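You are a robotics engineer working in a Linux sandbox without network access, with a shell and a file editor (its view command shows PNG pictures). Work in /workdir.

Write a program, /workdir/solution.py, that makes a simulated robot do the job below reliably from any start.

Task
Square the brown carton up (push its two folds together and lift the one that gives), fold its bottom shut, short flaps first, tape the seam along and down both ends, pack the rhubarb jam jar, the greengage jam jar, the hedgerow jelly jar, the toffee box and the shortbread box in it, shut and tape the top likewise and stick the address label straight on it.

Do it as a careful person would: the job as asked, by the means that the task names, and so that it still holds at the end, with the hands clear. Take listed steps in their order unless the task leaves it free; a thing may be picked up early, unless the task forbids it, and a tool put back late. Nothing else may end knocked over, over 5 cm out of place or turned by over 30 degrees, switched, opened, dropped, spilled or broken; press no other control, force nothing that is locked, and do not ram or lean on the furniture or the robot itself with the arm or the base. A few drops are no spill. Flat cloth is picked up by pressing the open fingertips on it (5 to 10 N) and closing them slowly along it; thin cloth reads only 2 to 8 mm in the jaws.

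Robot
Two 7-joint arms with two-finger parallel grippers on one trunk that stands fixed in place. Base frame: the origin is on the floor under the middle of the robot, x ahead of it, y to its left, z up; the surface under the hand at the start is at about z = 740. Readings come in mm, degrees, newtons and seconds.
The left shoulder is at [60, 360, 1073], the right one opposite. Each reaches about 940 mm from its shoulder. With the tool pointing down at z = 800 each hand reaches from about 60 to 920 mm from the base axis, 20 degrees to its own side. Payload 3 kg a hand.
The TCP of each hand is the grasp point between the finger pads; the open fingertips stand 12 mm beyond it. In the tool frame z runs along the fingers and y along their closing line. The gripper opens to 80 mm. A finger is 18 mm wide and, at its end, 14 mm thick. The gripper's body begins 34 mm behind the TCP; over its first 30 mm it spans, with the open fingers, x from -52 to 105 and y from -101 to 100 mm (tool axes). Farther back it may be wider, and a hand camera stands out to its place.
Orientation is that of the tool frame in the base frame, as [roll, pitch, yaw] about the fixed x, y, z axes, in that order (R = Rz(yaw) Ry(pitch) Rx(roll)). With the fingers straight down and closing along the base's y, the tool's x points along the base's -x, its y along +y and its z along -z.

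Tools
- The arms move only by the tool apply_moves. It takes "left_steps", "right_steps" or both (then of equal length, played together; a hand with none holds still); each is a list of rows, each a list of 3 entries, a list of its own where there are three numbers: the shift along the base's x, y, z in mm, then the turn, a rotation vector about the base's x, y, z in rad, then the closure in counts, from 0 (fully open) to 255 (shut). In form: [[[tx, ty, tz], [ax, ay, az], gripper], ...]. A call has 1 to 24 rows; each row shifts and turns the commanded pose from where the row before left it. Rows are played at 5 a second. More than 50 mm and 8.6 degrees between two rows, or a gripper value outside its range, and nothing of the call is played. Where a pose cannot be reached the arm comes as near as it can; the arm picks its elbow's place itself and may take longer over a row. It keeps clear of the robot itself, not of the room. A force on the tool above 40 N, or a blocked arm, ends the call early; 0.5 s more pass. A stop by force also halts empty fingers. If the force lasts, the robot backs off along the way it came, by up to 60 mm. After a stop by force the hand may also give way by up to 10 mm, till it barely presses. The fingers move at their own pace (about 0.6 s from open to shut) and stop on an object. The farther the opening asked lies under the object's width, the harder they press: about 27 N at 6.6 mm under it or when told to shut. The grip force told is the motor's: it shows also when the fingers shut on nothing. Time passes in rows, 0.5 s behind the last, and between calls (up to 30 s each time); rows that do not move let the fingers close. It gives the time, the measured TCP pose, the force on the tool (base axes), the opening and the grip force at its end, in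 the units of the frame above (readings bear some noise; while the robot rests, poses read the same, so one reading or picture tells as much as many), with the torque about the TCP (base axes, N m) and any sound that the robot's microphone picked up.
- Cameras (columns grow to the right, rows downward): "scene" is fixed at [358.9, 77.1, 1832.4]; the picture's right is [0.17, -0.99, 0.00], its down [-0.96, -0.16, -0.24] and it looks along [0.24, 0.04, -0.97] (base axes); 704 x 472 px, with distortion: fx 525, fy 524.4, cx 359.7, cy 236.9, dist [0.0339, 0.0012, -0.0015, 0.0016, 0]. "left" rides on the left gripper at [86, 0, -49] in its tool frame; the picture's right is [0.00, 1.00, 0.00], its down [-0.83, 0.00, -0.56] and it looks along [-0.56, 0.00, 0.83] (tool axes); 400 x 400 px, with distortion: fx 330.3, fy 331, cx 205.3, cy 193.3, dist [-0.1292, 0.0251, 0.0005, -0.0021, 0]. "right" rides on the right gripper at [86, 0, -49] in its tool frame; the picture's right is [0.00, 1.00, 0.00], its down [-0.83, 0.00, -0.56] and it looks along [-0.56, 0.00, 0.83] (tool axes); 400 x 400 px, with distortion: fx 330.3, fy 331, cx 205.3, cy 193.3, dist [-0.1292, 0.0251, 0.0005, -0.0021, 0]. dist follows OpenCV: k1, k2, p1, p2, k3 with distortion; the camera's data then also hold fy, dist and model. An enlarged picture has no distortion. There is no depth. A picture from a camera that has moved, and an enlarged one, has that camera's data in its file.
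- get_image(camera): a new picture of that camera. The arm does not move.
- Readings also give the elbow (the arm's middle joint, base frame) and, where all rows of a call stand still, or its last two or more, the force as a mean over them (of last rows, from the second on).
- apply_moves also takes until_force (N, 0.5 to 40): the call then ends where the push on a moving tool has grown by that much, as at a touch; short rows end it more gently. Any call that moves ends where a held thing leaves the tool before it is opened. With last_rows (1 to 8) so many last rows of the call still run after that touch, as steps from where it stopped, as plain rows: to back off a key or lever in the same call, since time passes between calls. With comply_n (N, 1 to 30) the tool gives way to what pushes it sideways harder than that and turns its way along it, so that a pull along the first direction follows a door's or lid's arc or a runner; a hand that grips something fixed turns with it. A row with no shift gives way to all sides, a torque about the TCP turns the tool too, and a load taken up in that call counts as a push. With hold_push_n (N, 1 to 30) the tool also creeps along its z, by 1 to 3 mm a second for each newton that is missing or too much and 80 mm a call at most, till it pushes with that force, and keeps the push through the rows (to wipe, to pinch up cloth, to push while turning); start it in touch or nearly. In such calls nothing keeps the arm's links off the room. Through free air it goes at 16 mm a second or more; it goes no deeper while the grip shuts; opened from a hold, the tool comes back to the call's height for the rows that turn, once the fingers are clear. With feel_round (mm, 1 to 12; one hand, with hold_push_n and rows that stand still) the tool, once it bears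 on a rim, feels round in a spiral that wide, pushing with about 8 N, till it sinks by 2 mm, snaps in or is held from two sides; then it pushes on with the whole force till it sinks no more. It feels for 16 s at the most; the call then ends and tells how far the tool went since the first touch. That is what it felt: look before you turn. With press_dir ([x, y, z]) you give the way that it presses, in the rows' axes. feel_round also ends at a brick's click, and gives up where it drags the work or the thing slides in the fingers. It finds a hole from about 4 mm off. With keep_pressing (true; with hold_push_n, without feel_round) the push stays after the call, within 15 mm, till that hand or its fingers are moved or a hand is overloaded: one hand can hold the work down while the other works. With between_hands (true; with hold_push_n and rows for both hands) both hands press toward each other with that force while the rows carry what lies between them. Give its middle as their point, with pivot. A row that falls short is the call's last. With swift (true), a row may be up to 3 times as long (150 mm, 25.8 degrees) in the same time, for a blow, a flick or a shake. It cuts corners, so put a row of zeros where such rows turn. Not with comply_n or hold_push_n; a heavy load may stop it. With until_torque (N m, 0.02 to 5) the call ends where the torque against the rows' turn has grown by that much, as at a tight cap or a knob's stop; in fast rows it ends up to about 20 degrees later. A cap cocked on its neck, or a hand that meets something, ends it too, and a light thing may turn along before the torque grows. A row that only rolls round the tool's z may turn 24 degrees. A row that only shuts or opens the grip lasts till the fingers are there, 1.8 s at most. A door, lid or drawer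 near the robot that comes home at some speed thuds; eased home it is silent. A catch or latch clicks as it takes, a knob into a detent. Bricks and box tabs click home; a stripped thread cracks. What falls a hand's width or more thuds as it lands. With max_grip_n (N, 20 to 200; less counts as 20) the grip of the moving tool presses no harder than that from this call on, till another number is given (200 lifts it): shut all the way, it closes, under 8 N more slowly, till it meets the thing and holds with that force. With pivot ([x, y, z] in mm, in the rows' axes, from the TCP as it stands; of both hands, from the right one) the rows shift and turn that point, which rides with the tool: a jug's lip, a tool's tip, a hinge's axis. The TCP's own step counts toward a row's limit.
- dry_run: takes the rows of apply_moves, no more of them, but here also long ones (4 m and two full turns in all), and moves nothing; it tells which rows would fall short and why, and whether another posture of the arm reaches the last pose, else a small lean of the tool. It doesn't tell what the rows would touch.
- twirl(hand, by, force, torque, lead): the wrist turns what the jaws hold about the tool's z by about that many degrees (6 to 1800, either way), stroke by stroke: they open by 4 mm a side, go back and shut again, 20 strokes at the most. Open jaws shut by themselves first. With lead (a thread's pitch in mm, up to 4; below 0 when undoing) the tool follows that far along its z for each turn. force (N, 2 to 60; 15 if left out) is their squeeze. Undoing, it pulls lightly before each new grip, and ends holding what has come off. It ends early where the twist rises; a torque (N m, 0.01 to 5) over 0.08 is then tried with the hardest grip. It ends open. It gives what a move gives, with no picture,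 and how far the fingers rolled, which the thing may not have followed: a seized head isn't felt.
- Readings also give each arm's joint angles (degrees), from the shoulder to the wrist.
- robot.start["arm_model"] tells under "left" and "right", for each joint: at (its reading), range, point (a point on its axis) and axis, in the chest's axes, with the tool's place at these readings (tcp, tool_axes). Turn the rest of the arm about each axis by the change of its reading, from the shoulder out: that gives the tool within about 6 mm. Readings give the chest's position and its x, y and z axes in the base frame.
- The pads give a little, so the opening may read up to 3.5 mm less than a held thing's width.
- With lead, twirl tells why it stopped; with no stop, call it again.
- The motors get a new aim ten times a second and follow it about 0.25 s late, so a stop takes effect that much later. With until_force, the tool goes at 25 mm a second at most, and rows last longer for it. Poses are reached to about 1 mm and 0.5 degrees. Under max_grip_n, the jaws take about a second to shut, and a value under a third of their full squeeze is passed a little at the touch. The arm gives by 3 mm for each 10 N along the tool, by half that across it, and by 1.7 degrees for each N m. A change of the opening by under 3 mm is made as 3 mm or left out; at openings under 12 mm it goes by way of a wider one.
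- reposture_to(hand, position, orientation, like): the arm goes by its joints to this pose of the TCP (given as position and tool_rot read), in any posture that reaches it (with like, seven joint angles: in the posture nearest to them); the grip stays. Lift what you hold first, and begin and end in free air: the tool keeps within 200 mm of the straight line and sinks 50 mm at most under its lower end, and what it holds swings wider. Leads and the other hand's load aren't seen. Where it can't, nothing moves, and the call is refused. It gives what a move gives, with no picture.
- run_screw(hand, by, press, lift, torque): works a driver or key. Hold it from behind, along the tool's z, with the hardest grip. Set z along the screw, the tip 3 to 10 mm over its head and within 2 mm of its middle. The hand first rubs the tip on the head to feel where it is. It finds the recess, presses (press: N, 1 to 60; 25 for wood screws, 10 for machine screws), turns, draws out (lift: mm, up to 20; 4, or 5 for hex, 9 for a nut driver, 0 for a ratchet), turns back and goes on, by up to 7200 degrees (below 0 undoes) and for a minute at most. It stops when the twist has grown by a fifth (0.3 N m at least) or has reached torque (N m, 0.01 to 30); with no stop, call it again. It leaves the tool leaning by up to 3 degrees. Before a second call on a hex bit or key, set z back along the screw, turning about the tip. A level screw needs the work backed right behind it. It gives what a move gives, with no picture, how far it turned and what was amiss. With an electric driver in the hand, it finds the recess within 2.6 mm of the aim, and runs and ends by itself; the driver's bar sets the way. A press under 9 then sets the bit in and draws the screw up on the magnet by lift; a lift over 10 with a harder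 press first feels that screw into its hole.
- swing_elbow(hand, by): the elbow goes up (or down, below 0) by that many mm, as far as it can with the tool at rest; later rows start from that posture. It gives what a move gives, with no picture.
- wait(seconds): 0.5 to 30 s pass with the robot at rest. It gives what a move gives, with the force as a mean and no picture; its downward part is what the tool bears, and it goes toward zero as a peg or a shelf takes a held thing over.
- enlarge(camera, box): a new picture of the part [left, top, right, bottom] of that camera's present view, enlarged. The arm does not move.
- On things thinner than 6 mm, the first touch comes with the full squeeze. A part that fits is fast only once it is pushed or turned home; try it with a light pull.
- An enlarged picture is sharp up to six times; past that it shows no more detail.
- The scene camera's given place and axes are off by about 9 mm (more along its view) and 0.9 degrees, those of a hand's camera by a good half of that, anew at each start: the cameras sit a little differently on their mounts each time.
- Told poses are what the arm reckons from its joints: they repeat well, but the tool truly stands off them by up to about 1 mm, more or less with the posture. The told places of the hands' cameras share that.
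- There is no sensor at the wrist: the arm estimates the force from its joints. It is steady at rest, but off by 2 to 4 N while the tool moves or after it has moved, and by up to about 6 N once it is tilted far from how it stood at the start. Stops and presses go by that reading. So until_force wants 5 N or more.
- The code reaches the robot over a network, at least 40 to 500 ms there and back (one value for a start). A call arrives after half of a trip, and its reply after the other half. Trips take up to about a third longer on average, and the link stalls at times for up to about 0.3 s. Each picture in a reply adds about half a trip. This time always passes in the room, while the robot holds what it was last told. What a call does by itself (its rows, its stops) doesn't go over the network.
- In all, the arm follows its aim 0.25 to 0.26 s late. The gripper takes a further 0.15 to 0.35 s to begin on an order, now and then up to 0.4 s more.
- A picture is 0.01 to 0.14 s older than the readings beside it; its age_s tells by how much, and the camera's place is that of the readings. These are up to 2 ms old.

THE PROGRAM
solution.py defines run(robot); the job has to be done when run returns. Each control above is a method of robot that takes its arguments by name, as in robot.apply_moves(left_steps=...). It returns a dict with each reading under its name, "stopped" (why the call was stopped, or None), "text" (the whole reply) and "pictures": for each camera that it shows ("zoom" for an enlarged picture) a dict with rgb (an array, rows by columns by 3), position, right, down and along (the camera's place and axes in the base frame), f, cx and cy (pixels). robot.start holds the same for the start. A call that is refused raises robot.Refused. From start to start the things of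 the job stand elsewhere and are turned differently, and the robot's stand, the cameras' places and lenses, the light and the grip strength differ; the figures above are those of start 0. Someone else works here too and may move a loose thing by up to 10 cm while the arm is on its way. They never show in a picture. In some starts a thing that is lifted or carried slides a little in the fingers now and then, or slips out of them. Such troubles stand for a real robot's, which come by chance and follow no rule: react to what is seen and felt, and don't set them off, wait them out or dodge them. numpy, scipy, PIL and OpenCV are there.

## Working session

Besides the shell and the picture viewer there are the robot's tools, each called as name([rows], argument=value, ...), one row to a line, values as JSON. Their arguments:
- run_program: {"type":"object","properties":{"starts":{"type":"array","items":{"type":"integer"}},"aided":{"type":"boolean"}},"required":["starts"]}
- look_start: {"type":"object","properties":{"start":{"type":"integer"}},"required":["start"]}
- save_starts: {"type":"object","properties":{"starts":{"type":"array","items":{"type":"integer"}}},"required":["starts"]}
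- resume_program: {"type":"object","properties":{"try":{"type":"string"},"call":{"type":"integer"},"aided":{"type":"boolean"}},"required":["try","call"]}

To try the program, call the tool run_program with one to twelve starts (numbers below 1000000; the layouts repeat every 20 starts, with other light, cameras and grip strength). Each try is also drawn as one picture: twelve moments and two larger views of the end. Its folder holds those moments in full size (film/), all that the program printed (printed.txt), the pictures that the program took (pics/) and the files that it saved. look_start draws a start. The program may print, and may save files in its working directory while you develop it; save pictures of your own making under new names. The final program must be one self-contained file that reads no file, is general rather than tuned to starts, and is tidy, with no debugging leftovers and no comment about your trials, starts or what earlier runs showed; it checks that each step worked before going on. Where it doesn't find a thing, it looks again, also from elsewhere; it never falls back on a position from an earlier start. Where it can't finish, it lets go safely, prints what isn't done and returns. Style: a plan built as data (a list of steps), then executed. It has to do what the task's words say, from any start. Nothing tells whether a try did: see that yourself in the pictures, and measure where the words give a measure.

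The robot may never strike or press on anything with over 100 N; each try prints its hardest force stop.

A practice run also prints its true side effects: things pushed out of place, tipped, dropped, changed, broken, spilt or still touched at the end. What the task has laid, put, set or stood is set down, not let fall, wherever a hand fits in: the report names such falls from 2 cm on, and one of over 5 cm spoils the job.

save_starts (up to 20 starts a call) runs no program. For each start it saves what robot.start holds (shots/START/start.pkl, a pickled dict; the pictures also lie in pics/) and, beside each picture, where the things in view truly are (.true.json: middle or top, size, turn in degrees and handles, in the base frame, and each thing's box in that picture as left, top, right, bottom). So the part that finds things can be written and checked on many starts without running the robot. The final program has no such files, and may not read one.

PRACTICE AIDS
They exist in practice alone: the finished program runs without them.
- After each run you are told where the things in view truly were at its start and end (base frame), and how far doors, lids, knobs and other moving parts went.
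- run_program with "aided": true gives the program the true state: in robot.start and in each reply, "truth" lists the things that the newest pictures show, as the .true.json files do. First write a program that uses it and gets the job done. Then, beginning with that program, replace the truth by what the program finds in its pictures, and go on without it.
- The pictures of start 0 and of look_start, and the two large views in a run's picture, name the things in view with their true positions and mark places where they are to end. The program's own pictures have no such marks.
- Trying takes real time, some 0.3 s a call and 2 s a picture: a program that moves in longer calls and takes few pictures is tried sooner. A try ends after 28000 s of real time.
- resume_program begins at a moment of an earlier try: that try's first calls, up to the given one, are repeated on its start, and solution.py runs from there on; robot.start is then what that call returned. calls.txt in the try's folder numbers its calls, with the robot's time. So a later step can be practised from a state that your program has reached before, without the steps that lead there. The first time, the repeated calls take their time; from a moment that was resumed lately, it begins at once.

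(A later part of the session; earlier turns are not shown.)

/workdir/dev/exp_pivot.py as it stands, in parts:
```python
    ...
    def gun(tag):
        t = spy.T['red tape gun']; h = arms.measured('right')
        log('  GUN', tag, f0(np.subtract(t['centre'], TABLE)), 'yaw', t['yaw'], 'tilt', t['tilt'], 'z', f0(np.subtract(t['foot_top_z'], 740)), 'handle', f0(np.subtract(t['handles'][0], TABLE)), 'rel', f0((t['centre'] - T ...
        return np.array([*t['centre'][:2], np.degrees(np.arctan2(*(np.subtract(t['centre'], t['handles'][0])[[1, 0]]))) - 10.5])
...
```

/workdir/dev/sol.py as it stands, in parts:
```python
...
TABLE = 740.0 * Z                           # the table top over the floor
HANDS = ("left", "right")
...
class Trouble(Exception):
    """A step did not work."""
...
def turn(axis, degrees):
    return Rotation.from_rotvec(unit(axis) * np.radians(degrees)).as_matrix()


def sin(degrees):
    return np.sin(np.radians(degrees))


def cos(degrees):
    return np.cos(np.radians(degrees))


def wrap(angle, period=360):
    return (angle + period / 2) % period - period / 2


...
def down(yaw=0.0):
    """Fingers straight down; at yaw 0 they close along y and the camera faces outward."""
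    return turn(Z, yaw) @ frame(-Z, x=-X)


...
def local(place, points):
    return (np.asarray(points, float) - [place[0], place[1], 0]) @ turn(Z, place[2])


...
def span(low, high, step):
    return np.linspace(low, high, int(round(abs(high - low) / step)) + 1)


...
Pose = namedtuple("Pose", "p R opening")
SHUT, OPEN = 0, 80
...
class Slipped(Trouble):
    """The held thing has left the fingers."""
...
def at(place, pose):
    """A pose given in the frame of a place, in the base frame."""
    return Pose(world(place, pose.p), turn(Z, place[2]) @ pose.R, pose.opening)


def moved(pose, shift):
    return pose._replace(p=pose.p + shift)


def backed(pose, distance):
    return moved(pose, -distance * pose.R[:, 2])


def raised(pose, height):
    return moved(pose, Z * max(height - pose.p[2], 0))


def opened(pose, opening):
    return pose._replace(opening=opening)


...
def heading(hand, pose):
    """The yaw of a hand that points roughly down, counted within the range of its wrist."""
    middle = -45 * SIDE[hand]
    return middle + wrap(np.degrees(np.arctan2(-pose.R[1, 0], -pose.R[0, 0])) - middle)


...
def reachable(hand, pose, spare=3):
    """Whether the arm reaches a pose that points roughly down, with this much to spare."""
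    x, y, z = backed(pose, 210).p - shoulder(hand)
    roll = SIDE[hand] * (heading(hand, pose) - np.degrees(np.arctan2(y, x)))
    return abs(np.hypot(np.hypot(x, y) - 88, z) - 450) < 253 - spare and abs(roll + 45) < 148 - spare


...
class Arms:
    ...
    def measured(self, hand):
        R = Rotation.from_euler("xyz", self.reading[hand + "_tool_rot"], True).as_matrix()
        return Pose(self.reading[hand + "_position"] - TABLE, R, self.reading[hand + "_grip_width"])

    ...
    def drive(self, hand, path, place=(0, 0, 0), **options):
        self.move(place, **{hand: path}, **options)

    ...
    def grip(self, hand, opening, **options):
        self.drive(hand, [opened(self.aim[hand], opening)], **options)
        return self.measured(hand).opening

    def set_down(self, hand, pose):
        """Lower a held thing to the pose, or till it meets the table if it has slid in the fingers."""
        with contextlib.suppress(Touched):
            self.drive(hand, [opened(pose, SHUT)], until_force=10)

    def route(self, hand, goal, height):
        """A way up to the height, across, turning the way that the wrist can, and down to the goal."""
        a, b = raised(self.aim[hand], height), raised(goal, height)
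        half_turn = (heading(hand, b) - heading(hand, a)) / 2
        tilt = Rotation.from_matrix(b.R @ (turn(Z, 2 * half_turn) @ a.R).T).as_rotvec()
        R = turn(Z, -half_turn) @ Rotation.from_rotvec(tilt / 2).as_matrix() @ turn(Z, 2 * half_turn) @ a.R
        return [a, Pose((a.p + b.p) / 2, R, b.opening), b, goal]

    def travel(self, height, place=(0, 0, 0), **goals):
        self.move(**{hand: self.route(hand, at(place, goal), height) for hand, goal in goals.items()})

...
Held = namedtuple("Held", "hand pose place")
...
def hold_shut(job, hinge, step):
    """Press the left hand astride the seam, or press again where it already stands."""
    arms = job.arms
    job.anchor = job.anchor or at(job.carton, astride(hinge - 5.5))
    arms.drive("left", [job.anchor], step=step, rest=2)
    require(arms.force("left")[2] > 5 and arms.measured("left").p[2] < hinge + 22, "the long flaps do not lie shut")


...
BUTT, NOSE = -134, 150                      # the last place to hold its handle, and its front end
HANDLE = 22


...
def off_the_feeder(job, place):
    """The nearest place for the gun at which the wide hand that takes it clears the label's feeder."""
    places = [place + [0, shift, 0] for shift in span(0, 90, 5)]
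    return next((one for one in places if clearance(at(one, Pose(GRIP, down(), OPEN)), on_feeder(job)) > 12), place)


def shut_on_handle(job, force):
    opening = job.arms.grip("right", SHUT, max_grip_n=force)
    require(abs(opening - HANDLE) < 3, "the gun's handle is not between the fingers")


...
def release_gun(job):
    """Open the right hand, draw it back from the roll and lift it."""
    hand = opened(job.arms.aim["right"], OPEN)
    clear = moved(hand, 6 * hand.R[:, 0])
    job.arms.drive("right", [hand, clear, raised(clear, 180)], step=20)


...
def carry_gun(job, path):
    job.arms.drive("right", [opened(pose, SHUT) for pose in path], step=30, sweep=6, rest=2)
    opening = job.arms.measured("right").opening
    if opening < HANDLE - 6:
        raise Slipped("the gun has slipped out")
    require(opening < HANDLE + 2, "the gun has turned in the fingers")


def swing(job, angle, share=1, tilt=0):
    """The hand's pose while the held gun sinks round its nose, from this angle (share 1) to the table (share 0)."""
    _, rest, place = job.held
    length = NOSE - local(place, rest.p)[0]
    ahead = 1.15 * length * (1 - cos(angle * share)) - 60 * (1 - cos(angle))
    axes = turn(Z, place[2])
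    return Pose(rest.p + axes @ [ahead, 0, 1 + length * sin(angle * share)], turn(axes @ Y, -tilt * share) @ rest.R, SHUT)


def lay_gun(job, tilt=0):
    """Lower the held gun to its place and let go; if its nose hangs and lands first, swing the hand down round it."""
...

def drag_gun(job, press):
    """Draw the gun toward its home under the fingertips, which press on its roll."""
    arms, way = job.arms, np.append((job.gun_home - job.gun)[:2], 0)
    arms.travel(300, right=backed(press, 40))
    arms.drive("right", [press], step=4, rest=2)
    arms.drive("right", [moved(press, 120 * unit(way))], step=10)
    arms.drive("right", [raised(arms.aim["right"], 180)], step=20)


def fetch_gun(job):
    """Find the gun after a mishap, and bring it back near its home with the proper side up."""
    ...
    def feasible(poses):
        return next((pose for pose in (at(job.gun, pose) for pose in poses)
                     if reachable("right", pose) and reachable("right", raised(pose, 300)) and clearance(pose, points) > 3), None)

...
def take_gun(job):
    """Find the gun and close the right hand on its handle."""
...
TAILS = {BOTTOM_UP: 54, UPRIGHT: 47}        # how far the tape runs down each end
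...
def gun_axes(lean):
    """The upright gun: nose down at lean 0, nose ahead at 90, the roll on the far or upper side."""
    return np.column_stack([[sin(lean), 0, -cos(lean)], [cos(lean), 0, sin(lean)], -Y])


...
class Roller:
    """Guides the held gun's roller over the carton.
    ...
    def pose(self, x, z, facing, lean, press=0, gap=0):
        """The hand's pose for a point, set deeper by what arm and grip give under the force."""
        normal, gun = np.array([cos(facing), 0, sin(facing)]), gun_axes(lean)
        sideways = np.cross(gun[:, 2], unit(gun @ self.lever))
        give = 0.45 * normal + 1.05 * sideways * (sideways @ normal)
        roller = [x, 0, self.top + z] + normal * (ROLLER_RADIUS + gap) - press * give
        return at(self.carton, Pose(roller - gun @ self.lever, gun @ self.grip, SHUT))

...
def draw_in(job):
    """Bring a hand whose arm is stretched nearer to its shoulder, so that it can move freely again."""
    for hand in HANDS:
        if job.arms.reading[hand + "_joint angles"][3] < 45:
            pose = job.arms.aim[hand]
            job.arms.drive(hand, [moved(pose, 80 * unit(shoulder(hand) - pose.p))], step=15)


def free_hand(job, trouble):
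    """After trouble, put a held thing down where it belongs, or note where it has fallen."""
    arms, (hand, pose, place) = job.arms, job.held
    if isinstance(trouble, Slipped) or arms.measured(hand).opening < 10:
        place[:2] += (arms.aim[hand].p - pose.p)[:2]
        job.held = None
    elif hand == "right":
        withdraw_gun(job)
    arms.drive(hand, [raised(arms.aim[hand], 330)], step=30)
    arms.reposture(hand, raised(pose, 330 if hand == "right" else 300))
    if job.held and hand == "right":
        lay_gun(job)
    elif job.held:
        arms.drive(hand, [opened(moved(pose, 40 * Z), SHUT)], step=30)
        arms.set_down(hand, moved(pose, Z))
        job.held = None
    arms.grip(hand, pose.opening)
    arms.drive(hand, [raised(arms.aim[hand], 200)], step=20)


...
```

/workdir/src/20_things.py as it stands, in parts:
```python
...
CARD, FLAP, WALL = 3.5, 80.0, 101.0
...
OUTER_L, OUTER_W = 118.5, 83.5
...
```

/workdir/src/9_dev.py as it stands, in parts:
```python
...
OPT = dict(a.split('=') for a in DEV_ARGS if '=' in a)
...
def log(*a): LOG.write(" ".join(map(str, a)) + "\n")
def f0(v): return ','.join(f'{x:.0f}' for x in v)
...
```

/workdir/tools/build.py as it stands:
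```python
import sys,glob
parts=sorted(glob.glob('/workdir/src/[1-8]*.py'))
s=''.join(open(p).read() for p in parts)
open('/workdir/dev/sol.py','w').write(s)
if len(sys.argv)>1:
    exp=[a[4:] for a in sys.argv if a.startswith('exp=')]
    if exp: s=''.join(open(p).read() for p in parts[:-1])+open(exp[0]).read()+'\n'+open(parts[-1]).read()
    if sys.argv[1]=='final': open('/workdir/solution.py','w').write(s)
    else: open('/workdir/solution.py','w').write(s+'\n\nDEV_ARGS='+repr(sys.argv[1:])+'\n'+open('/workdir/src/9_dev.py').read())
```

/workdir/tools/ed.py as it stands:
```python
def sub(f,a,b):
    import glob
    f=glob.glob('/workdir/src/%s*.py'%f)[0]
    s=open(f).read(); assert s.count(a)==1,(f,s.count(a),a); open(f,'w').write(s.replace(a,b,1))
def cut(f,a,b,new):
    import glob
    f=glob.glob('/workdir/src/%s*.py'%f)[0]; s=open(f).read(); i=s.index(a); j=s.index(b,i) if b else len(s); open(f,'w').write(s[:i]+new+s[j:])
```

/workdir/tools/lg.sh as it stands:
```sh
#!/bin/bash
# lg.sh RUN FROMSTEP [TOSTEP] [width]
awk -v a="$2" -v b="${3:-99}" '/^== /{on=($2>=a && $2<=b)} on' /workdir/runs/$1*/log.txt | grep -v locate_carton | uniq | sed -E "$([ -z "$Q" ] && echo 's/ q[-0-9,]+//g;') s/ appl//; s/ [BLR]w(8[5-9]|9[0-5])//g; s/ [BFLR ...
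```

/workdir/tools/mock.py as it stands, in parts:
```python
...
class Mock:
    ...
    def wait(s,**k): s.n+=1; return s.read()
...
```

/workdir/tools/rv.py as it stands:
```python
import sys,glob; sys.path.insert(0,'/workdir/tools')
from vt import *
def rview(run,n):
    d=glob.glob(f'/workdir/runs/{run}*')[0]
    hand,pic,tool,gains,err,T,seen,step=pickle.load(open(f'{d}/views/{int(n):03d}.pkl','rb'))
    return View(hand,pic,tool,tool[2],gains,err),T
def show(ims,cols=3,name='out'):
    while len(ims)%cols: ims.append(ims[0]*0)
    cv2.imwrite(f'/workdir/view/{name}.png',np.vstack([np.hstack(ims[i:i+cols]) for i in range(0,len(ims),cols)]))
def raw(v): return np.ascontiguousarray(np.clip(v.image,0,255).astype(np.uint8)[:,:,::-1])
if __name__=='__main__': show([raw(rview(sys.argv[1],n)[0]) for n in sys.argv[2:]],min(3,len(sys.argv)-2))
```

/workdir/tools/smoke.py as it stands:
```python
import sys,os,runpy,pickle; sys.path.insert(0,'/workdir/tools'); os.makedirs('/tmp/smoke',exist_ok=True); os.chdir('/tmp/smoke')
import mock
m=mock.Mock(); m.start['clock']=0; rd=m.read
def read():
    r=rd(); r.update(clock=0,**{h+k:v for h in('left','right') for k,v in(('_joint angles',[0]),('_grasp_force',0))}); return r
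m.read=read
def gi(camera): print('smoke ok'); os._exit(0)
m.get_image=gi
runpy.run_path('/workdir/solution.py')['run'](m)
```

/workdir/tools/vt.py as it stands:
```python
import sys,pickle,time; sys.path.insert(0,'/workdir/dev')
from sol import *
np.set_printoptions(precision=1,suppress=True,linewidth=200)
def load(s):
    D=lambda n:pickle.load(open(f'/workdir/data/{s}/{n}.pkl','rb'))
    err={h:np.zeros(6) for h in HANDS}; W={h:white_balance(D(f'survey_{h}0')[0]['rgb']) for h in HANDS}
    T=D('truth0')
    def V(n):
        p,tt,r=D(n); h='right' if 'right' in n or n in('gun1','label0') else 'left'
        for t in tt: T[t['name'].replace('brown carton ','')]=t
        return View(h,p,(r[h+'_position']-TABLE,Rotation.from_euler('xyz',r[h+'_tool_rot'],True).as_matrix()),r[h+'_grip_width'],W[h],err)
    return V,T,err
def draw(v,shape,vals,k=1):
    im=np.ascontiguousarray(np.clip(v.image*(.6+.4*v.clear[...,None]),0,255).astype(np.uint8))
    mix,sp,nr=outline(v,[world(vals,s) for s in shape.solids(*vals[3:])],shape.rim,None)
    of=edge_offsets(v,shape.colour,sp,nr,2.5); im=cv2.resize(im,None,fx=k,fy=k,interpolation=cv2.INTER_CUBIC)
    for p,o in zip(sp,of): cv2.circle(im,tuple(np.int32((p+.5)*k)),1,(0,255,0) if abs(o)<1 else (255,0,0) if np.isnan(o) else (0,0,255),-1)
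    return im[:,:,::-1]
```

```bash
cd /workdir && python3 - <<'E'
import sys; sys.path.insert(0,'tools')
from ed import *
cut('70','def swing(job','def drag_gun','''def lay_gun(job):
    """Lower the held gun to its place and let go; if it hangs and lands on its nose, swing the hand down round that."""
    arms, (_, rest, place) = job.arms, job.held
    arms.set_down("right", arms.aim["right"]._replace(p=rest.p + Z))
    landed, length = arms.aim["right"], NOSE - local(place, rest.p)[0]
    angle = np.degrees(np.arcsin(np.clip((landed.p - rest.p)[2] / length, 0, 0.98)))
    tilt = Rotation.from_matrix(landed.R @ rest.R.T).as_rotvec()

    def swung(part):
        ahead = 1.15 * length * (1 - cos(angle * part)) - 60 * (1 - cos(angle))
        return Pose(rest.p + turn(Z, place[2]) @ [ahead, 0, 1 + length * sin(angle * part)],
                    Rotation.from_rotvec(tilt * part).as_matrix() @ rest.R, SHUT)

    if angle > 6:
        arms.drive("right", [moved(landed, 20 * Z), moved(swung(1), 20 * Z)], step=15)
        with contextlib.suppress(Touched):
            arms.drive("right", [swung(part) for part in span(1, 0, 1 / 8)], until_force=15)
    job.gun, job.held = place, None
    release_gun(job)


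def hang_gun_home(job, grasp, flip):
    """Lift the gun by its handle in a light grip, so that it hangs, and lay it near its home, turned over if flip."""
    arms, place = job.arms, off_the_feeder(job, job.gun_home) * [1, 1, 0] + [0, 15, 0]
    yaw = 180 * (flip != (abs(wrap(heading("right", grasp) - job.gun[2])) > 90))
    rest = at(place, Pose(local(job.gun, grasp.p) * [1, -1 if flip else 1, 1], down(yaw), OPEN))
    arms.travel(300, right=backed(grasp, 60))
    try:
        arms.drive("right", [grasp], until_force=15)
        shut_on_handle(job, 20)
    except Trouble:
        release_gun(job)
        raise
    job.held = Held("right", rest, place)
    carry_gun(job, arms.route("right", raised(rest._replace(R=turn(Y, -30 * flip) @ rest.R), HANGING), HANGING))
    lay_gun(job)


''')
sub('70','reachable("right", raised(pose, 300)) and clearance','reachable("right", raised(pose, HANGING)) and clearance')
sub('70','HANDLE = 22\n','HANDLE, HANGING = 22, 380                   # the handle\'s width, and the height at which a hanging gun is carried\n')
sub('80','raised(pose, 330 if hand == "right" else 300)','raised(pose, 330)')
E
cat > dev/exp_gundrop.py <<'E'
_tape_seam = tape_seam
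def gunlog(job, tag):
    spy = job.arms.robot; t = spy.T['red tape gun']; h = job.arms.measured('right')
    yaw = np.degrees(np.arctan2(*(np.subtract(t['centre'], t['handles'][0])[[1, 0]])))
    log('  GUN', tag, f0(np.subtract(t['centre'], TABLE)), 'yaw %.0f' % (yaw - (10.5 if t['tilt'] < 90 else -10.5)), 'tilt', t['tilt'], 'z', f0(np.subtract(t['foot_top_z'], 740)), 'seen', spy.seen['red tape gun'], 'est', job.gun)
_overlook = overlook
def overlook(job, spread, hands=HANDS):
    v = _overlook(job, spread, hands)
    if len(hands) == 1: gunlog(job, 'overlook')
    return v
_hang, _drag, _search = hang_gun_home, drag_gun, search
def hang_gun_home(job, grasp, flip): log('  HANG', local(job.gun, grasp.p), heading('right', grasp), flip); _hang(job, grasp, flip); gunlog(job, 'hung')
def drag_gun(job, press): log('  DRAG', heading('right', press)); _drag(job, press); gunlog(job, 'dragged')
def search(views, shape, spots, yaws=None):
    r = _search(views, shape, spots, yaws)
    if shape.colour == 'red' and len(spots) > 3000: log('   search', len(shape.on), r[0], '%.2f' % r[1])
    return r
def drop_trial(job, hinge, cutrow):
    arms, top, tail = job.arms, hinge + CARD / 2, TAILS[hinge]
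    take_gun(job)
    carton, roller = job.carton, Roller(job, top)
    lifted = moved(arms.aim["right"], 100 * Z)
    path = [lifted, Pose(raised(lifted, 280).p + 30 * Y, gun_axes(90) @ down(), SHUT),
                    at(carton, Pose(np.array([160, -225, top + 200]), gun_axes(20) @ down(), SHUT)),
                    roller.pose(OUTER_L, 40, 0, 3, gap=18), roller.pose(OUTER_L, -tail, 0, 3, gap=12)]
    play, n = arms.play, [0]
    def cutplay(tracks, options):
        tr = tracks['right']; k = cutrow - n[0]; n[0] += len(tr) - 1
        if k >= len(tr) - 1: return play(tracks, options)
        tr = tr[:k + 1] + [opened(p, 28) for p in tr[k + 1:k + 4]]
        play({'right': tr}, options); arms.wait(1.5); arms.grip('right', SHUT)
        raise Slipped('dropped for the test')
    arms.play = cutplay
    try: carry_gun(job, path); raise Trouble('not dropped')
    except Trouble as e:
        del arms.play; log('  DROP', cutrow, f0(arms.aim['right'].p), e)
        free_hand(job, e)
def tape_seam(job, attempt, hinge):
    arms = job.arms; rng = np.random.default_rng(int(abs(job.carton[0] * 1000)) + int(OPT.get('seed', 0)))
    hold_shut(job, hinge, 4)
    rows = [int(r) for r in OPT['rows'].split(',')] if 'rows' in OPT else rng.integers(10, 46, int(OPT.get('drops', 8)))
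    for row in rows:
        for _ in range(3):
            try: drop_trial(job, hinge, row); break
            except Trouble as e:
                log('!!', e); draw_in(job)
                if job.held: free_hand(job, e)
        else: raise StopIteration
    fetch_gun(job)
    raise StopIteration
E
python3 tools/build.py tries=3 exp=dev/exp_gundrop.py && N=1 python3 tools/mock.py && python3 -u tools/smoke.py
```

```text
[573.  33.   0.] [540. 110.   0.] 303 calls
   fold_long_bottom_flaps:1317 err 0 arms (137, 'body', 'w7') 
   hold_shut:1305 err 0 arms (109, 'w7', 'body') 
   start_tape:1638 err 0 arms (108, 'w7', 'body') 
   tape_seam:1685 err 0 arms (108, 'w7', 'body') 
   spread_flaps:1347 err 0 arms (100, 'fore', 'w7') 
   spread_flaps:1349 err 0 arms (106, 'fore', 'w7') 
   spread_flaps:1350 err 0 arms (114, 'fore', 'w7') 
   fold_long_top_flaps:1395 err 0 arms (135, 'body', 'w6') 
   fold_long_top_flaps:1397 err 0 arms (113, 'w7', 'body') 
   fold_long_top_flaps:1398 err 0 arms (113, 'w7', 'body') 
   fold_long_top_flaps:1400 err 0 arms (108, 'w7', 'body') 
   guide:1780 err 0 arms (110, 'w6', 'body') 
   lay_label:1790 err 0 arms (114, 'w7', 'body') 
   lay_label:1791 err 0 arms (111, 'w7', 'body') 
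   lay_label:1792 err 0 arms (111, 'w7', 'body') 
   lay_label:1796 err 0 arms (123, 'w6', 'body') 
smoke ok
```

run_program(starts=[55,56,81,70], aided=true)

```text
start 55: the program ran to its end; ended at 551 s after 228 calls; force stops 0; side effects: parcel back bottom is still touched; parcel front bottom is still touched; picture: runs/084_start55/film.png
truly, at the start (base frame, mm): brown carton middle [501.0, 198.0, 742.0], turned -82.0 degrees; rhubarb jam jar middle [738.0, 250.0, 771.0], turned -74.0 degrees; brown carton inside top [457.0, 192.0, 823.0], turned -82.0 degrees; greengage jam jar middle [399.0, 434.0, 771.0], turned -121.0 degrees; hedgerow jelly jar middle [603.0, 449.0, 771.0], turned 93.0 degrees; toffee box middle [521.0, 398.0, 770.0], turned -34.0 degrees; shortbread box middle [768.0, 426.0, 767.0], turned -68.0 degrees; address label middle [635.0, -370.0, 815.0], turned -90.0 degrees; brown carton back wall middle [524.0, 40.0, 751.0], turned to 178.0 degrees (shut 90.0, open 0.0); brown carton back bottom flap middle [434.0, 27.0, 751.0], turned to 0.0 degrees (shut 90.0, open 0.0); brown carton back top flap middle [614.0, 53.0, 751.0], turned to 0.0 degrees (shut 90.0, open 0.0); brown carton front bottom flap middle [411.0, 185.0, 742.0], turned to 0.0 degrees (shut 90.0, open 0.0); brown carton left wall middle [496.0, 233.0, 748.0], turned to 2.0 degrees (shut 90.0, open 0.0); brown carton left bottom flap middle [409.0, 220.0, 748.0], turned to 0.0 degrees (shut 90.0, open 0.0); brown carton front top flap middle [591.0, 211.0, 742.0], turned to 0.0 degrees (shut 90.0, open 0.0); red tape gun middle [582.0, -199.0, 769.0], turned 2.0 degrees
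truly, at the end (base frame, mm): brown carton middle [543.0, 192.0, 871.0], turned 179.0 degrees; rhubarb jam jar middle [763.0, 251.0, 771.0], turned -73.0 degrees; greengage jam jar middle [379.0, 479.0, 771.0], turned -121.0 degrees; hedgerow jelly jar middle [606.0, 497.0, 771.0], turned 93.0 degrees; toffee box middle [660.0, 426.0, 770.0], turned 91.0 degrees; shortbread box middle [768.0, 426.0, 767.0], turned -68.0 degrees; address label middle [635.0, -370.0, 815.0], turned -90.0 degrees; brown carton right bottom flap middle [464.0, 109.0, 919.0], turned to 89.5 degrees (shut 90.0, open 0.0); brown carton right wall middle [423.0, 111.0, 871.0], turned to 88.2 degrees (shut 90.0, open 0.0); brown carton back bottom flap middle [537.0, 68.0, 927.0], turned to 83.2 degrees (shut 90.0, open 0.0); brown carton front bottom flap middle [543.0, 151.0, 927.0], turned to 83.3 degrees (shut 90.0, open 0.0); brown carton back wall middle [537.0, 28.0, 871.0], turned to 91.8 degrees (shut 90.0, open 0.0); brown carton right top flap middle [423.0, 111.0, 784.0], turned to 0.1 degrees (shut 90.0, open 0.0); brown carton left bottom flap middle [616.0, 110.0, 919.0], turned to 89.5 degrees (shut 90.0, open 0.0); red tape gun middle [629.0, -117.0, 769.0], turned -135.0 degrees; brown carton left wall middle [657.0, 109.0, 871.0], turned to 88.2 degrees (shut 90.0, open 0.0)
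truly, parts that move: brown carton back wall turns from 90 (shut) to 0 (open) degrees: 178 at the start, 49.6 to 178 on the way, 91.8 at the end; brown carton back bottom flap turns from 90 (shut) to 0 (open) degrees: 0 at the start, -0.1 to 90.3 on the way, 83.2 at the end; brown carton back top flap turns from 90 (shut) to 0 (open) degrees: 0 at the start, 0 to 1 on the way, 0.9 at the end; brown carton front bottom flap turns from 90 (shut) to 0 (open) degrees: 0 at the start, 0 to 90.3 on the way, 83.3 at the end; brown carton left wall turns from 90 (shut) to 0 (open) degrees: 2 at the start, 2 to 130.4 on the way, 88.2 at the end; brown carton left bottom flap turns from 90 (shut) to 0 (open) degrees: 0 at the start, 0 to 142.7 on the way, 89.5 at the end; brown carton front top flap turns from 90 (shut) to 0 (open) degrees: 0 at the start, 0 to 0.9 on the way, 0.7 at the end; brown carton right bottom flap turns from 90 (shut) to 0 (open) degrees: -0 at the start, -0 to 142.2 on the way, 89.5 at the end
clear the work spot: the toffee box is not between the fingers
stopped

start 56: the program ran to its end; ended at 495 s after 219 calls; force stops 0; side effects: parcel back bottom is still touched; parcel front bottom is still touched; picture: runs/084_start56/film.png
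truly, at the start (base frame, mm): brown carton middle [528.0, 175.0, 742.0], turned -71.0 degrees; rhubarb jam jar middle [676.0, 401.0, 771.0], turned 171.0 degrees; brown carton inside top [486.0, 161.0, 823.0], turned -71.0 degrees; greengage jam jar middle [504.0, 500.0, 771.0], turned 163.0 degrees; hedgerow jelly jar middle [784.0, 129.0, 771.0], turned 26.0 degrees; toffee box middle [542.0, 388.0, 770.0], turned -152.0 degrees; shortbread box middle [637.0, 486.0, 767.0], turned 8.0 degrees; address label middle [699.0, -378.0, 815.0], turned -90.0 degrees; brown carton back bottom flap middle [493.0, -6.0, 751.0], turned to 0.0 degrees (shut 90.0, open 0.0); brown carton back wall middle [579.0, 23.0, 751.0], turned to 178.0 degrees (shut 90.0, open 0.0); brown carton back top flap middle [666.0, 52.0, 751.0], turned to 0.0 degrees (shut 90.0, open 0.0); brown carton front bottom flap middle [442.0, 146.0, 742.0], turned to 0.0 degrees (shut 90.0, open 0.0); brown carton left bottom flap middle [434.0, 180.0, 748.0], turned to 0.0 degrees (shut 90.0, open 0.0); brown carton left wall middle [517.0, 208.0, 748.0], turned to 2.0 degrees (shut 90.0, open 0.0); brown carton front top flap middle [615.0, 204.0, 742.0], turned to 0.0 degrees (shut 90.0, open 0.0); brown carton left top flap middle [600.0, 236.0, 748.0], turned to 0.0 degrees (shut 90.0, open 0.0)
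truly, at the end (base frame, mm): brown carton middle [544.0, 192.0, 871.0], turned -179.0 degrees; rhubarb jam jar middle [713.0, 402.0, 771.0], turned 171.0 degrees; brown carton inside top [545.0, 111.0, 916.0], turned -179.0 degrees; greengage jam jar middle [504.0, 500.0, 771.0], turned 163.0 degrees; hedgerow jelly jar middle [784.0, 129.0, 771.0], turned 26.0 degrees; toffee box middle [431.0, 387.0, 770.0], turned -90.0 degrees; shortbread box middle [595.0, 512.0, 767.0], turned 0.0 degrees; address label middle [699.0, -378.0, 815.0], turned -90.0 degrees; brown carton right bottom flap middle [466.0, 108.0, 918.0], turned to 89.7 degrees (shut 90.0, open 0.0); brown carton right wall middle [426.0, 108.0, 871.0], turned to 88.0 degrees (shut 90.0, open 0.0); brown carton back bottom flap middle [541.0, 69.0, 923.0], turned to 88.1 degrees (shut 90.0, open 0.0); brown carton front bottom flap middle [545.0, 152.0, 923.0], turned to 88.1 degrees (shut 90.0, open 0.0); brown carton back wall middle [541.0, 29.0, 871.0], turned to 92.0 degrees (shut 90.0, open 0.0); brown carton right top flap middle [426.0, 109.0, 784.0], turned to 0.0 degrees (shut 90.0, open 0.0); brown carton left bottom flap middle [619.0, 113.0, 918.0], turned to 89.7 degrees (shut 90.0, open 0.0); brown carton back top flap middle [541.0, 30.0, 780.0], turned to 1.2 degrees (shut 90.0, open 0.0)
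truly, parts that move: brown carton back bottom flap turns from 90 (shut) to 0 (open) degrees: 0 at the start, 0 to 90.3 on the way, 88.1 at the end; brown carton back wall turns from 90 (shut) to 0 (open) degrees: 178 at the start, 49.6 to 178 on the way, 92 at the end; brown carton back top flap turns from 90 (shut) to 0 (open) degrees: 0 at the start, 0 to 1.3 on the way, 1.2 at the end; brown carton front bottom flap turns from 90 (shut) to 0 (open) degrees: 0 at the start, 0 to 90.3 on the way, 88.1 at the end; brown carton left bottom flap turns from 90 (shut) to 0 (open) degrees: 0 at the start, 0 to 141.5 on the way, 89.7 at the end; brown carton left wall turns from 90 (shut) to 0 (open) degrees: 2 at the start, 2 to 130.4 on the way, 88.8 at the end; brown carton front top flap turns from 90 (shut) to 0 (open) degrees: 0 at the start, 0 to 0.8 on the way, 0.1 at the end; brown carton left top flap turns from 90 (shut) to 0 (open) degrees: 0 at the start, 0 to 0 on the way, 0 at the end
clear the work spot: stopped in row 5 (left hand): the held thing left the tool
stopped

start 81: the program ran to its end; ended at 539 s after 222 calls; force stops 1, the hardest at 40 N; side effects: parcel back bottom is still touched; parcel front bottom is still touched; parcel gun is still touched; picture: runs/084_start81/film.png
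truly, at the start (base frame, mm): brown carton middle [640.0, 162.0, 742.0], turned -90.0 degrees; rhubarb jam jar middle [594.0, 357.0, 771.0], turned -98.0 degrees; brown carton inside top [596.0, 162.0, 823.0], turned -90.0 degrees; greengage jam jar middle [315.0, 459.0, 771.0], turned 161.0 degrees; hedgerow jelly jar middle [414.0, 37.0, 771.0], turned 115.0 degrees; toffee box middle [432.0, 256.0, 770.0], turned 162.0 degrees; shortbread box middle [735.0, 351.0, 767.0], turned 132.0 degrees; address label middle [569.0, -377.0, 815.0], turned -90.0 degrees; brown carton back wall middle [641.0, 2.0, 751.0], turned to 178.0 degrees (shut 90.0, open 0.0); brown carton back bottom flap middle [550.0, 1.0, 751.0], turned to 0.0 degrees (shut 90.0, open 0.0); brown carton back top flap middle [733.0, 3.0, 751.0], turned to 0.0 degrees (shut 90.0, open 0.0); carton leaflet middle [882.0, 63.0, 873.0], turned -93.0 degrees; red tape gun middle [544.0, -187.0, 769.0], turned 17.0 degrees; brown carton left bottom flap middle [552.0, 196.0, 748.0], turned to 0.0 degrees (shut 90.0, open 0.0); brown carton front bottom flap middle [549.0, 161.0, 742.0], turned to 0.0 degrees (shut 90.0, open 0.0); brown carton left wall middle [640.0, 197.0, 748.0], turned to 2.0 degrees (shut 90.0, open 0.0)
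truly, at the end (base frame, mm): brown carton middle [538.0, 208.0, 871.0], turned -174.0 degrees; rhubarb jam jar middle [645.0, 405.0, 771.0], turned -98.0 degrees; brown carton inside top [546.0, 126.0, 916.0], turned -174.0 degrees; greengage jam jar middle [332.0, 459.0, 771.0], turned 162.0 degrees; hedgerow jelly jar middle [644.0, 470.0, 771.0], turned 115.0 degrees; toffee box middle [429.0, 506.0, 770.0], turned -179.0 degrees; shortbread box middle [734.0, 353.0, 767.0], turned 131.0 degrees; address label middle [569.0, -378.0, 815.0], turned -90.0 degrees; brown carton right bottom flap middle [467.0, 117.0, 919.0], turned to 89.3 degrees (shut 90.0, open 0.0); brown carton right wall middle [426.0, 114.0, 871.0], turned to 87.6 degrees (shut 90.0, open 0.0); brown carton back bottom flap middle [543.0, 83.0, 933.0], turned to 74.8 degrees (shut 90.0, open 0.0); red tape gun middle [553.0, -115.0, 789.0], turned -97.0 degrees; brown carton front bottom flap middle [541.0, 168.0, 931.0], turned to 77.1 degrees (shut 90.0, open 0.0); brown carton back wall middle [547.0, 44.0, 871.0], turned to 92.4 degrees (shut 90.0, open 0.0); brown carton back top flap middle [547.0, 44.0, 780.0], turned to 0.5 degrees (shut 90.0, open 0.0); brown carton left bottom flap middle [618.0, 135.0, 919.0], turned to 89.4 degrees (shut 90.0, open 0.0)
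truly, parts that move: brown carton back wall turns from 90 (shut) to 0 (open) degrees: 178 at the start, 49.3 to 178 on the way, 92.4 at the end; brown carton back bottom flap turns from 90 (shut) to 0 (open) degrees: 0 at the start, -0.2 to 90.3 on the way, 74.8 at the end; brown carton back top flap turns from 90 (shut) to 0 (open) degrees: 0 at the start, 0 to 1.3 on the way, 0.5 at the end; brown carton left bottom flap turns from 90 (shut) to 0 (open) degrees: 0 at the start, 0 to 143.5 on the way, 89.4 at the end; brown carton front bottom flap turns from 90 (shut) to 0 (open) degrees: 0 at the start, 0 to 90.3 on the way, 77.1 at the end; brown carton left wall turns from 90 (shut) to 0 (open) degrees: 2 at the start, 2 to 130.7 on the way, 88.6 at the end; brown carton front top flap turns from 90 (shut) to 0 (open) degrees: 0 at the start, 0 to 1.1 on the way, 0.9 at the end; brown carton left top flap turns from 90 (shut) to 0 (open) degrees: 0 at the start, 0 to 0 on the way, 0 at the end
stopped

start 70: the program ran to its end; ended at 533 s after 218 calls; force stops 1, the hardest at 40 N; side effects: parcel back bottom is still touched; parcel front bottom is still touched; picture: runs/084_start70/film.png
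truly, at the start (base frame, mm): brown carton middle [615.0, -17.0, 742.0], turned -99.0 degrees; rhubarb jam jar middle [684.0, 194.0, 771.0], turned 172.0 degrees; brown carton inside top [571.0, -10.0, 823.0], turned -99.0 degrees; greengage jam jar middle [541.0, 341.0, 771.0], turned -164.0 degrees; hedgerow jelly jar middle [751.0, 338.0, 771.0], turned -71.0 degrees; toffee box middle [778.0, 215.0, 770.0], turned 135.0 degrees; shortbread box middle [505.0, 256.0, 767.0], turned -9.0 degrees; address label middle [663.0, -525.0, 815.0], turned -87.0 degrees; brown carton back bottom flap middle [499.0, -160.0, 751.0], turned to 0.0 degrees (shut 90.0, open 0.0); brown carton right bottom flap middle [498.0, -196.0, 745.0], turned to -0.0 degrees (shut 90.0, open 0.0); brown carton back wall middle [590.0, -175.0, 751.0], turned to 178.0 degrees (shut 90.0, open 0.0); brown carton right wall middle [584.0, -209.0, 745.0], turned to 2.0 degrees (shut 90.0, open 0.0); brown carton back top flap middle [680.0, -189.0, 751.0], turned to 0.0 degrees (shut 90.0, open 0.0); red tape gun middle [601.0, -366.0, 769.0], turned 1.0 degrees; brown carton front bottom flap middle [525.0, -2.0, 742.0], turned to 0.0 degrees (shut 90.0, open 0.0); brown carton left bottom flap middle [534.0, 32.0, 748.0], turned to 0.0 degrees (shut 90.0, open 0.0)
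truly, at the end (base frame, mm): brown carton middle [543.0, 158.0, 871.0], turned 180.0 degrees; rhubarb jam jar middle [718.0, 275.0, 771.0], turned 127.0 degrees; greengage jam jar middle [516.0, 353.0, 771.0], turned -164.0 degrees; hedgerow jelly jar middle [751.0, 338.0, 771.0], turned -71.0 degrees; toffee box middle [782.0, 217.0, 770.0], turned 180.0 degrees; shortbread box middle [601.0, 354.0, 767.0], turned 0.0 degrees; address label middle [663.0, -525.0, 815.0], turned -87.0 degrees; brown carton right bottom flap middle [465.0, 76.0, 918.0], turned to 90.1 degrees (shut 90.0, open 0.0); brown carton right wall middle [424.0, 77.0, 871.0], turned to 88.6 degrees (shut 90.0, open 0.0); brown carton back bottom flap middle [539.0, 35.0, 922.0], turned to 90.3 degrees (shut 90.0, open 0.0); brown carton front bottom flap middle [543.0, 118.0, 922.0], turned to 90.3 degrees (shut 90.0, open 0.0); brown carton back wall middle [539.0, -5.0, 871.0], turned to 91.4 degrees (shut 90.0, open 0.0); brown carton right top flap middle [424.0, 77.0, 784.0], turned to -0.0 degrees (shut 90.0, open 0.0); brown carton left bottom flap middle [617.0, 77.0, 918.0], turned to 90.1 degrees (shut 90.0, open 0.0); brown carton back top flap middle [539.0, -5.0, 780.0], turned to 0.9 degrees (shut 90.0, open 0.0); brown carton front top flap middle [543.0, 158.0, 780.0], turned to 0.6 degrees (shut 90.0, open 0.0)
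truly, parts that move: brown carton back bottom flap turns from 90 (shut) to 0 (open) degrees: 0 at the start, -0.2 to 90.3 on the way, 90.3 at the end; brown carton right bottom flap turns from 90 (shut) to 0 (open) degrees: -0 at the start, -0 to 141 on the way, 90.1 at the end; brown carton back wall turns from 90 (shut) to 0 (open) degrees: 178 at the start, 49.4 to 178 on the way, 91.4 at the end; brown carton right wall turns from 90 (shut) to 0 (open) degrees: 2 at the start, 2 to 130.6 on the way, 88.6 at the end; brown carton back top flap turns from 90 (shut) to 0 (open) degrees: 0 at the start, -0.1 to 0.9 on the way, 0.9 at the end; brown carton front bottom flap turns from 90 (shut) to 0 (open) degrees: 0 at the start, 0 to 90.3 on the way, 90.3 at the end; brown carton left bottom flap turns from 90 (shut) to 0 (open) degrees: 0 at the start, 0 to 140.2 on the way, 90.1 at the end; brown carton left wall turns from 90 (shut) to 0 (open) degrees: 2 at the start, 2 to 130.6 on the way, 88.7 at the end
square the carton up: stopped in row 14 (left hand): the force on the tool passed its limit at 40 N (the readi
stopped
```

```bash
cd /workdir; for s in 55 56 81 70; do echo "#### $s"; tools/lg.sh 084_start$s 11 11 150 | sed -E "s/\([-0-9,]+ y[-0-9.]+ t9[0-9]\).*(\['heard[^]]*\])/\1/; s/\([-0-9,]+ y[-0-9.]+ t9[0-9]\).*stopped/stopped/; s/\([-0-9,]+ y[-0-9.]+ t9[0-9]\).*//" | grep -vE "overlook:|take_gun|grip_handle|moved|free_hand|pinpoint"; done
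```

```text
#### 55
== 11 tape the bottom @180 t=431 
181 hold_shut:1305 |l 455,111,196 F-1,2,16 w49 
 fit red [ 573. -204. 0.] -> [ 582. -199.2 2.3] [68]
187 shut_on_handle:1421 |r 554,-217,29 F2,1,-0 w22g32 <red -29,17,1 t0> 
188 cutplay:1847 |r 600,-164,315 F-1,1,0 w22g32 <red -30,18,0 t90> 
189 cutplay:1849 |r 697,-89,385 F1,-0,4 w28 
190 cutplay:1849 wait 
191y_moves REFUSED the rows must be a list of 1 to 24 entries
 DROP 30 698,-88,385y_moves was refused: the rows must be a list of 1 to 24 entries
192 withdraw_gun:1701 |r 722,-89,394 F1,-1,4 w28 
193 withdraw_gun:1706 |r 722,-120,413 F1,1,5 w28 
196 set_down:599 |r 554,-217,30 F1,1,0 w0g25 
197 release_gun:1446 |r 548,-217,180 F-0,0,-1 w80 
 GUN overlook 635,-164,319 yaw 10 tilt 90 z 201,436 seen 188 est [ 582. -199.2 2.3]
 search 31 [ 682. -18. -132.] 1.00
 search 15 [ 662. 12. -138.] 1.00
 fit red [ 682. -18. -132.] -> [ 688.8 -13.2 -135.4] [76 75]
 DRAG 89.55095341284843
204 drag_gun:1507 |r 669,-57,102 F0,-1,1 w40 
205 drag_gun:1508 |r 670,-50,68 F-2,-4,12 w40 
206 drag_gun:1509 |r 611,-151,68 F4,4,11 w40 
207 drag_gun:1510 |r 608,-153,180 F1,-0,1 w40 
 GUN dragged 628,-118,29 yaw -135 tilt 0 z 0,58 seen 207 est [ 688.8 -13.2 -135.4]
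 GUN overlook 628,-118,29 yaw -135 tilt 0 z 0,58 seen 207 est [ 688.8 -13.2 -135.4]
 search 31 [ 622. -118. -132.] 1.00
 search 15 [ 592. -88. -144.] 1.00
 fit red [ 622. -118. -132.] -> [ 629.6 -113.1 -135.5] [82 76]
 HANG [-66. -16. 29.] 44.53850709383792 False
212 hang_gun_home:1492 |r 651,-71,85 F1,-0,3 w50 
213 hang_gun_home:1494 |r 665,-57,36 F1,0,1 w50 stopped in row 2 (right hand): the force on the tool changed by as 
214 release_gun:1446 |r 661,-62,180 F0,-1,1 w80 
!! stopped in row 2 (right hand): the force on the tool changed by as much as was asked
 GUN overlook 631,-116,29 yaw -135 tilt 0 z 0,58 seen 214 est [ 629.6 -113.1 -135.5]
 search 31 [ 632. -118. -132.] 1.00
 search 15 [ 592. -88. -144.] 1.00
 fit red [ 632. -118. -132.] -> [ 632.3 -110.6 -135.4] [82 76]
 HANG [-66. -16. 29.] 44.56741415140135 False
219 hang_gun_home:1492 |r 654,-68,86 F1,-0,2 w50 
220 hang_gun_home:1494 |r 667,-55,40 F2,0,4 w50 stopped in row 2 (right hand): the force on the tool changed by as 
221 release_gun:1446 |r 661,-59,179 F1,-0,2 w80 
!! stopped in row 2 (right hand): the force on the tool changed by as much as was asked
 GUN overlook 634,-113,29 yaw -135 tilt 0 z 0,58 seen 220 est [ 632.3 -110.6 -135.4]
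 search 31 [ 622. -118. -132.] 0.98
 search 15 [ 592. -88. -144.] 1.00
 fit red [ 622. -118. -132.] -> [ 631. -111.2 -135.4] [80 75]
 HANG [-66. -16. 29.] 44.575393622491276 False
226 hang_gun_home:1492 |r 650,-69,84 F-0,0,1 w50 
227 hang_gun_home:1494 |r 663,-57,41 F2,-0,2 w50 stopped in row 2 (right hand): the force on the tool changed by as
228 release_gun:1446 |r 658,-62,179 F0,-0,0 w80 
!! stopped in row 2 (right hand): the force on the tool changed by as much as was asked
#### 56
== 11 tape the bottom @181 t=417 
182 hold_shut:1305 |l 456,109,196 F-2,0,15 w49 
 fit red [ 700. -216. -6.] -> [ 696.7 -218.2 -4.8] [71]
188 shut_on_handle:1421 |r 668,-232,47 F-2,-0,-2 w22g26 <red -29,18,18 t0> 
189 slide_gun:1453 |r 668,-202,47 F-2,-1,2 w22g26 <red -28,18,18 t0> 
190 release_gun:1446 |r 662,-202,179 F-1,-2,-1 w80 
194 shut_on_handle:1421 |r 667,-203,29 F1,-3,-1 w22g26 <red -29,18,0 t0> 
195 cutplay:1849 |r 678,-154,314 F1,-1,-3 w33g15 <red -37,-3,0 t90> 
196 cutplay:1849 wait 
197y_moves REFUSED the rows must be a list of 1 to 24 entries
 DROP 21 678,-154,315y_moves was refused: the rows must be a list of 1 to 24 entries
198 withdraw_gun:1706 |r 678,-154,338 F-1,0,-4 w33g15 <red -36,-3,0 t90> 
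201 set_down:599 |r 667,-203,29 F-1,-0,2 w0g21 
202 release_gun:1446 |r 662,-202,179 F-1,-1,0 w80 
 GUN overlook 616,-21,27 yaw 9 tilt 176 z -12,67 seen 201 est [ 696.7 -188.2 -4.8]
 search 31 [ 434. -66. -168.] 0.47
 search 15 [ 424. -26. -168.] 0.97
 fit red [ 424. -26. -168.] -> [ 422.5 -25.7 -169.3] [48 49]
 DRAG 40.69903102140199
209 drag_gun:1507 |r 386,-43,314 F-1,2,-1 w40 
!! a hand fell short of its aim
 GUN overlook 616,-21,27 yaw 9 tilt 176 z -12,67 seen 201 est [ 422.5 -25.7 -169.3]
 search 31 [ 434. -56. -168.] 0.48
 search 15 [ 424. -26. -168.] 0.97
 fit red [ 424. -26. -168.] -> [ 421.9 -25.2 -169. ] [55 61]
 DRAG 40.98869007317694
214 drag_gun:1507 |r 386,-44,318 F-1,-0,-2 w40 
!! a hand fell short of its aim
 GUN overlook 616,-21,27 yaw 9 tilt 176 z -12,67 seen 201 est [ 421.9 -25.2 -169. ]
 search 31 [ 434. -66. -168.] 0.47
 search 15 [ 424. -26. -168.] 0.97
 fit red [ 424. -26. -168.] -> [ 422.6 -23.8 -169.6] [55 54]
 DRAG 40.44682649910311
219 drag_gun:1507 |r 393,-50,327 F1,-0,-2 w40 
!! a hand fell short of its aim
#### 81
== 11 tape the bottom @163 t=399 
164 hold_shut:1305 |l 459,114,196 F-2,-2,15 w49 
 fit red [ 547. -189. 12.] -> [ 542.2 -191.7 16.1] [64]
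170 shut_on_handle:1421 |r 519,-216,46 F-3,1,0 w22g23 <red -31,17,17 t0> 
171 slide_gun:1453 |r 519,-201,46 F1,-1,2 w22g23 <red -32,17,17 t0> 
172 release_gun:1446 |r 513,-202,180 F-1,0,-1 w80 
176 shut_on_handle:1421 |r 518,-201,29 F-3,0,0 w22g23 <red -31,17,0 t0> 
177 cutplay:1849 |r 519,-171,279 F-0,-2,-3 w32g14 <red -44,1,0 t91> 
178 cutplay:1849 wait 
179y_moves REFUSED the rows must be a list of 1 to 24 entries
 DROP 17 520,-170,280y_moves was refused: the rows must be a list of 1 to 24 entries
180 withdraw_gun:1706 |r 519,-171,279 F-0,-2,-3 w32g15 <red -44,1,0 t91> 
183 set_down:599 |r 518,-201,73 F-1,-1,3 w0g17 <red 3,35,49 t177> stopped in row 8 (right hand): the force on the t
184 lay_gun:1480 |r 524,-198,94 F-2,-0,-0 w0g18 
185 lay_gun:1482 |r 524,-199,72 F-1,-1,4 w0g18 <red 9,39,48 t179> stopped in row 4 (right hand): the force on the t
186 release_gun:1446 |r 517,-200,180 F-2,-0,0 w80 
 GUN overlook 508,-194,27 yaw -60 tilt 176 z -13,68 seen 188 est [ 542.2 -176.7 16.1]
 search 31 [ 508. -196. -78.] 0.43
 search 15 [ 518. -196. -54.] 0.87
 fit red [ 518. -196. -54.] -> [ 511.9 -198.5 -59. ] [73 76]
 HANG [-134. 16. 29.] -58.97207490675298 True
193 hang_gun_home:1492 |r 466,-92,84 F-1,2,1 w50 
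194 hang_gun_home:1494 |r 456,-75,28 F-2,0,2 w50 
195 shut_on_handle:1421 |r 455,-75,28 F-2,0,1 w22g18 
196 carry_gun:1459 |r 441,-106,378 F-1,1,-2 w22g18 
197 carry_gun:1459 |r 412,-168,378 F-2,-0,-2 w22g18 
198 carry_gun:1459 |r 408,-179,378 F-2,-0,-4 w22g18 
199 set_down:599 |r 408,-179,285 F-2,-0,-2 w22g18 stopped in row 3 (right hand): the force on the tool changed by a
200 lay_gun:1480 |r 559,-178,306 F-3,-1,-3 w22g18 
201 lay_gun:1482 |r 541,-178,283 F-3,-0,-3 w22g18 stopped in row 3 (right hand): the force on the tool changed by a
202 release_gun:1446 |r 545,-177,287 F-3,-0,1 w80 
 GUN hung 553,-161,153 yaw 100 tilt 90 z -1,307 seen 201 est [ 542.2 -161.7 0. ]
 GUN overlook 553,-161,153 yaw 100 tilt 90 z -1,307 seen 201 est [ 542.2 -161.7 0. ]
 search 31 [588. 94. 84.] 0.52
 search 15 [ 558. -96. -102.] 1.00
 fit red [ 558. -96. -102.] -> [ 570.7 -100.5 -94.8] [67 42]
 HANG [-66. 16. 29.] 85.22442999162473 False
208 hang_gun_home:1492 |r 591,-56,90 F1,4,13 w50 
209 hang_gun_home:1494 |r 591,-53,86 F-1,0,1 w50 stopped in row 1 (right hand): the force on the tool changed by a
210 release_gun:1446 |r 591,-59,180 F0,-0,1 w80 
!! stopped in row 1 (right hand): the force on the tool changed by as much as was asked
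 GUN overlook 568,-107,49 yaw -91 tilt 90 z -64,163 seen 210 est [ 570.7 -100.5 -94.8]
 search 31 [588. 64. 78.] 0.38
 search 15 [628. 44. 72.] 0.81
 fit red [628. 44. 72.] -> [606.1 45.5 88. ] [60 41]
 HANG [-134. 16. 29.] 88.04881260735746 True
215 hang_gun_home:1492 |r 587,-86,91 F-0,1,6 w50 
216 hang_gun_home:1494 |r 586,-87,80 F0,1,3 w50 stopped in row 1 (right hand): the force on the tool changed by as
217 release_gun:1446 |r 586,-94,180 F-1,1,0 w80 
!! stopped in row 1 (right hand): the force on the tool changed by as much as was asked
 GUN overlook 552,-115,49 yaw -86 tilt 90 z -64,163 seen 217 est [606.1 45.5 88. ]
 search 31 [528. 74. 96.] 0.41
 search 15 [ 548. -116. -84.] 0.89
 fit red [ 548. -116. -84.] -> [ 553.1 -130.4 -87.7] [57 46]
 HANG [-100. 16. 29.] 92.33117454713147 False
222 hang_gun_home:1492 |r 565,-50,92 F-2,0,5 w50 stopped in row 21 (right
!! stopped in row 21 (right hand): the force on the tool passed its limit at 40 N (the readings are from after the stop)
#### 70
== 11 tape the bottom @187 t=465 
188 hold_shut:1305 |l 458,78,197 F-3,0,22 w49 
 fit red [ 597. -370. -6.] -> [ 601.3 -367.9 0.6] [71]
194 shut_on_handle:1421 |r 573,-385,29 F-0,-0,-0 w22g38 <red -28,17,0 t0> 
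195 cutplay:1847 |r 615,-286,314 F-1,2,-10 w22g38 <red -29,17,0 t90> 
196 cutplay:1849 |r 711,19,392 F-1,3,-5 w28 ['heard: thud, thud', 'stops so far: 1, the hardest at 40 N'] 
197 cutplay:1849 wait 
198y_moves REFUSED the rows must be a list of 1 to 24 entries
 DROP 35 711,20,393y_moves was refused: the rows must be a list of 1 to 24 entries
199 withdraw_gun:1701 |r 736,19,402 F-2,3,-6 w28 
200 withdraw_gun:1706 |r 736,-153,413 F-1,3,-4 w28 
203 set_down:599 |r 574,-384,30 F-1,1,-0 w0g30 
204 release_gun:1446 |r 568,-384,180 F-1,-1,-2 w80 
 GUN overlook 648,-286,318 yaw 10 tilt 90 z 200,437 seen 195 est [ 601.3 -367.9 0.6]
 search 31 [940. 20. 18.] 0.59
 search 15 [ 910. 30. -168.] 0.89
 fit red [940. 20. 18.] -> [939.2 26.8 24.9] [27 33]
!! the tape gun lies where it cannot be taken
 GUN overlook 648,-286,318 yaw 10 tilt 90 z 200,437 seen 195 est [939.2 26.8 24.9]
 search 31 [940. 20. 18.] 0.60
 search 15 [ 920. 30. -162.] 0.93
 fit red [ 920. 30. -162.] -> [ 950. 47.5 -166. ] [75 25]
!! the tape gun lies where it cannot be taken
 GUN overlook 648,-286,318 yaw 10 tilt 90 z 200,437 seen 195 est [ 950. 47.5 -166. ]
 search 31 [930. 20. 24.] 0.57
 search 15 [ 920. 30. -162.] 0.93
 fit red [ 920. 30. -162.] -> [ 950. 56.4 -170.5] [38 50]
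!! the tape gun lies where it cannot be taken
```

```bash
cd /workdir && ls runs/084_start{55,56,81,70}/views | grep -E "^(19|2)[0-9]+" | tr '\n' ' '; rm -f view/out.png; python3 - <<'E'
import sys; sys.path.insert(0,'tools')
from rv import *
ims=[raw(rview(r,n)[0]) for r,n in (('084_start56',205),('084_start56',207),('084_start81',189),('084_start81',191),('084_start81',212),('084_start70',209))]
show(ims,3)
E
```

```text
201.pkl 203.pkl 209.pkl 211.pkl 216.pkl 218.pkl 223.pkl 225.pkl 206.pkl 208.pkl 211.pkl 213.pkl 216.pkl 218.pkl 190.pkl 208.pkl 210.pkl 212.pkl 214.pkl 216.pkl 218.pkl 190.pkl 192.pkl 205.pkl 207.pkl 212.pkl 214.pkl 219.pkl 221.pkl Traceback (most recent call last):
  File "<stdin>", line 3, in <module>
  File "/workdir/tools/rv.py", line 5, in rview
    hand,pic,tool,gains,err,T,seen,step=pickle.load(open(f'{d}/views/{int(n):03d}.pkl','rb'))
                                                    ~~~~^^^^^^^^^^^^^^^^^^^^^^^^^^^^^^^^^^^^
FileNotFoundError: [Errno 2] No such file or directory: '/workdir/runs/084_start56/views/205.pkl'
```

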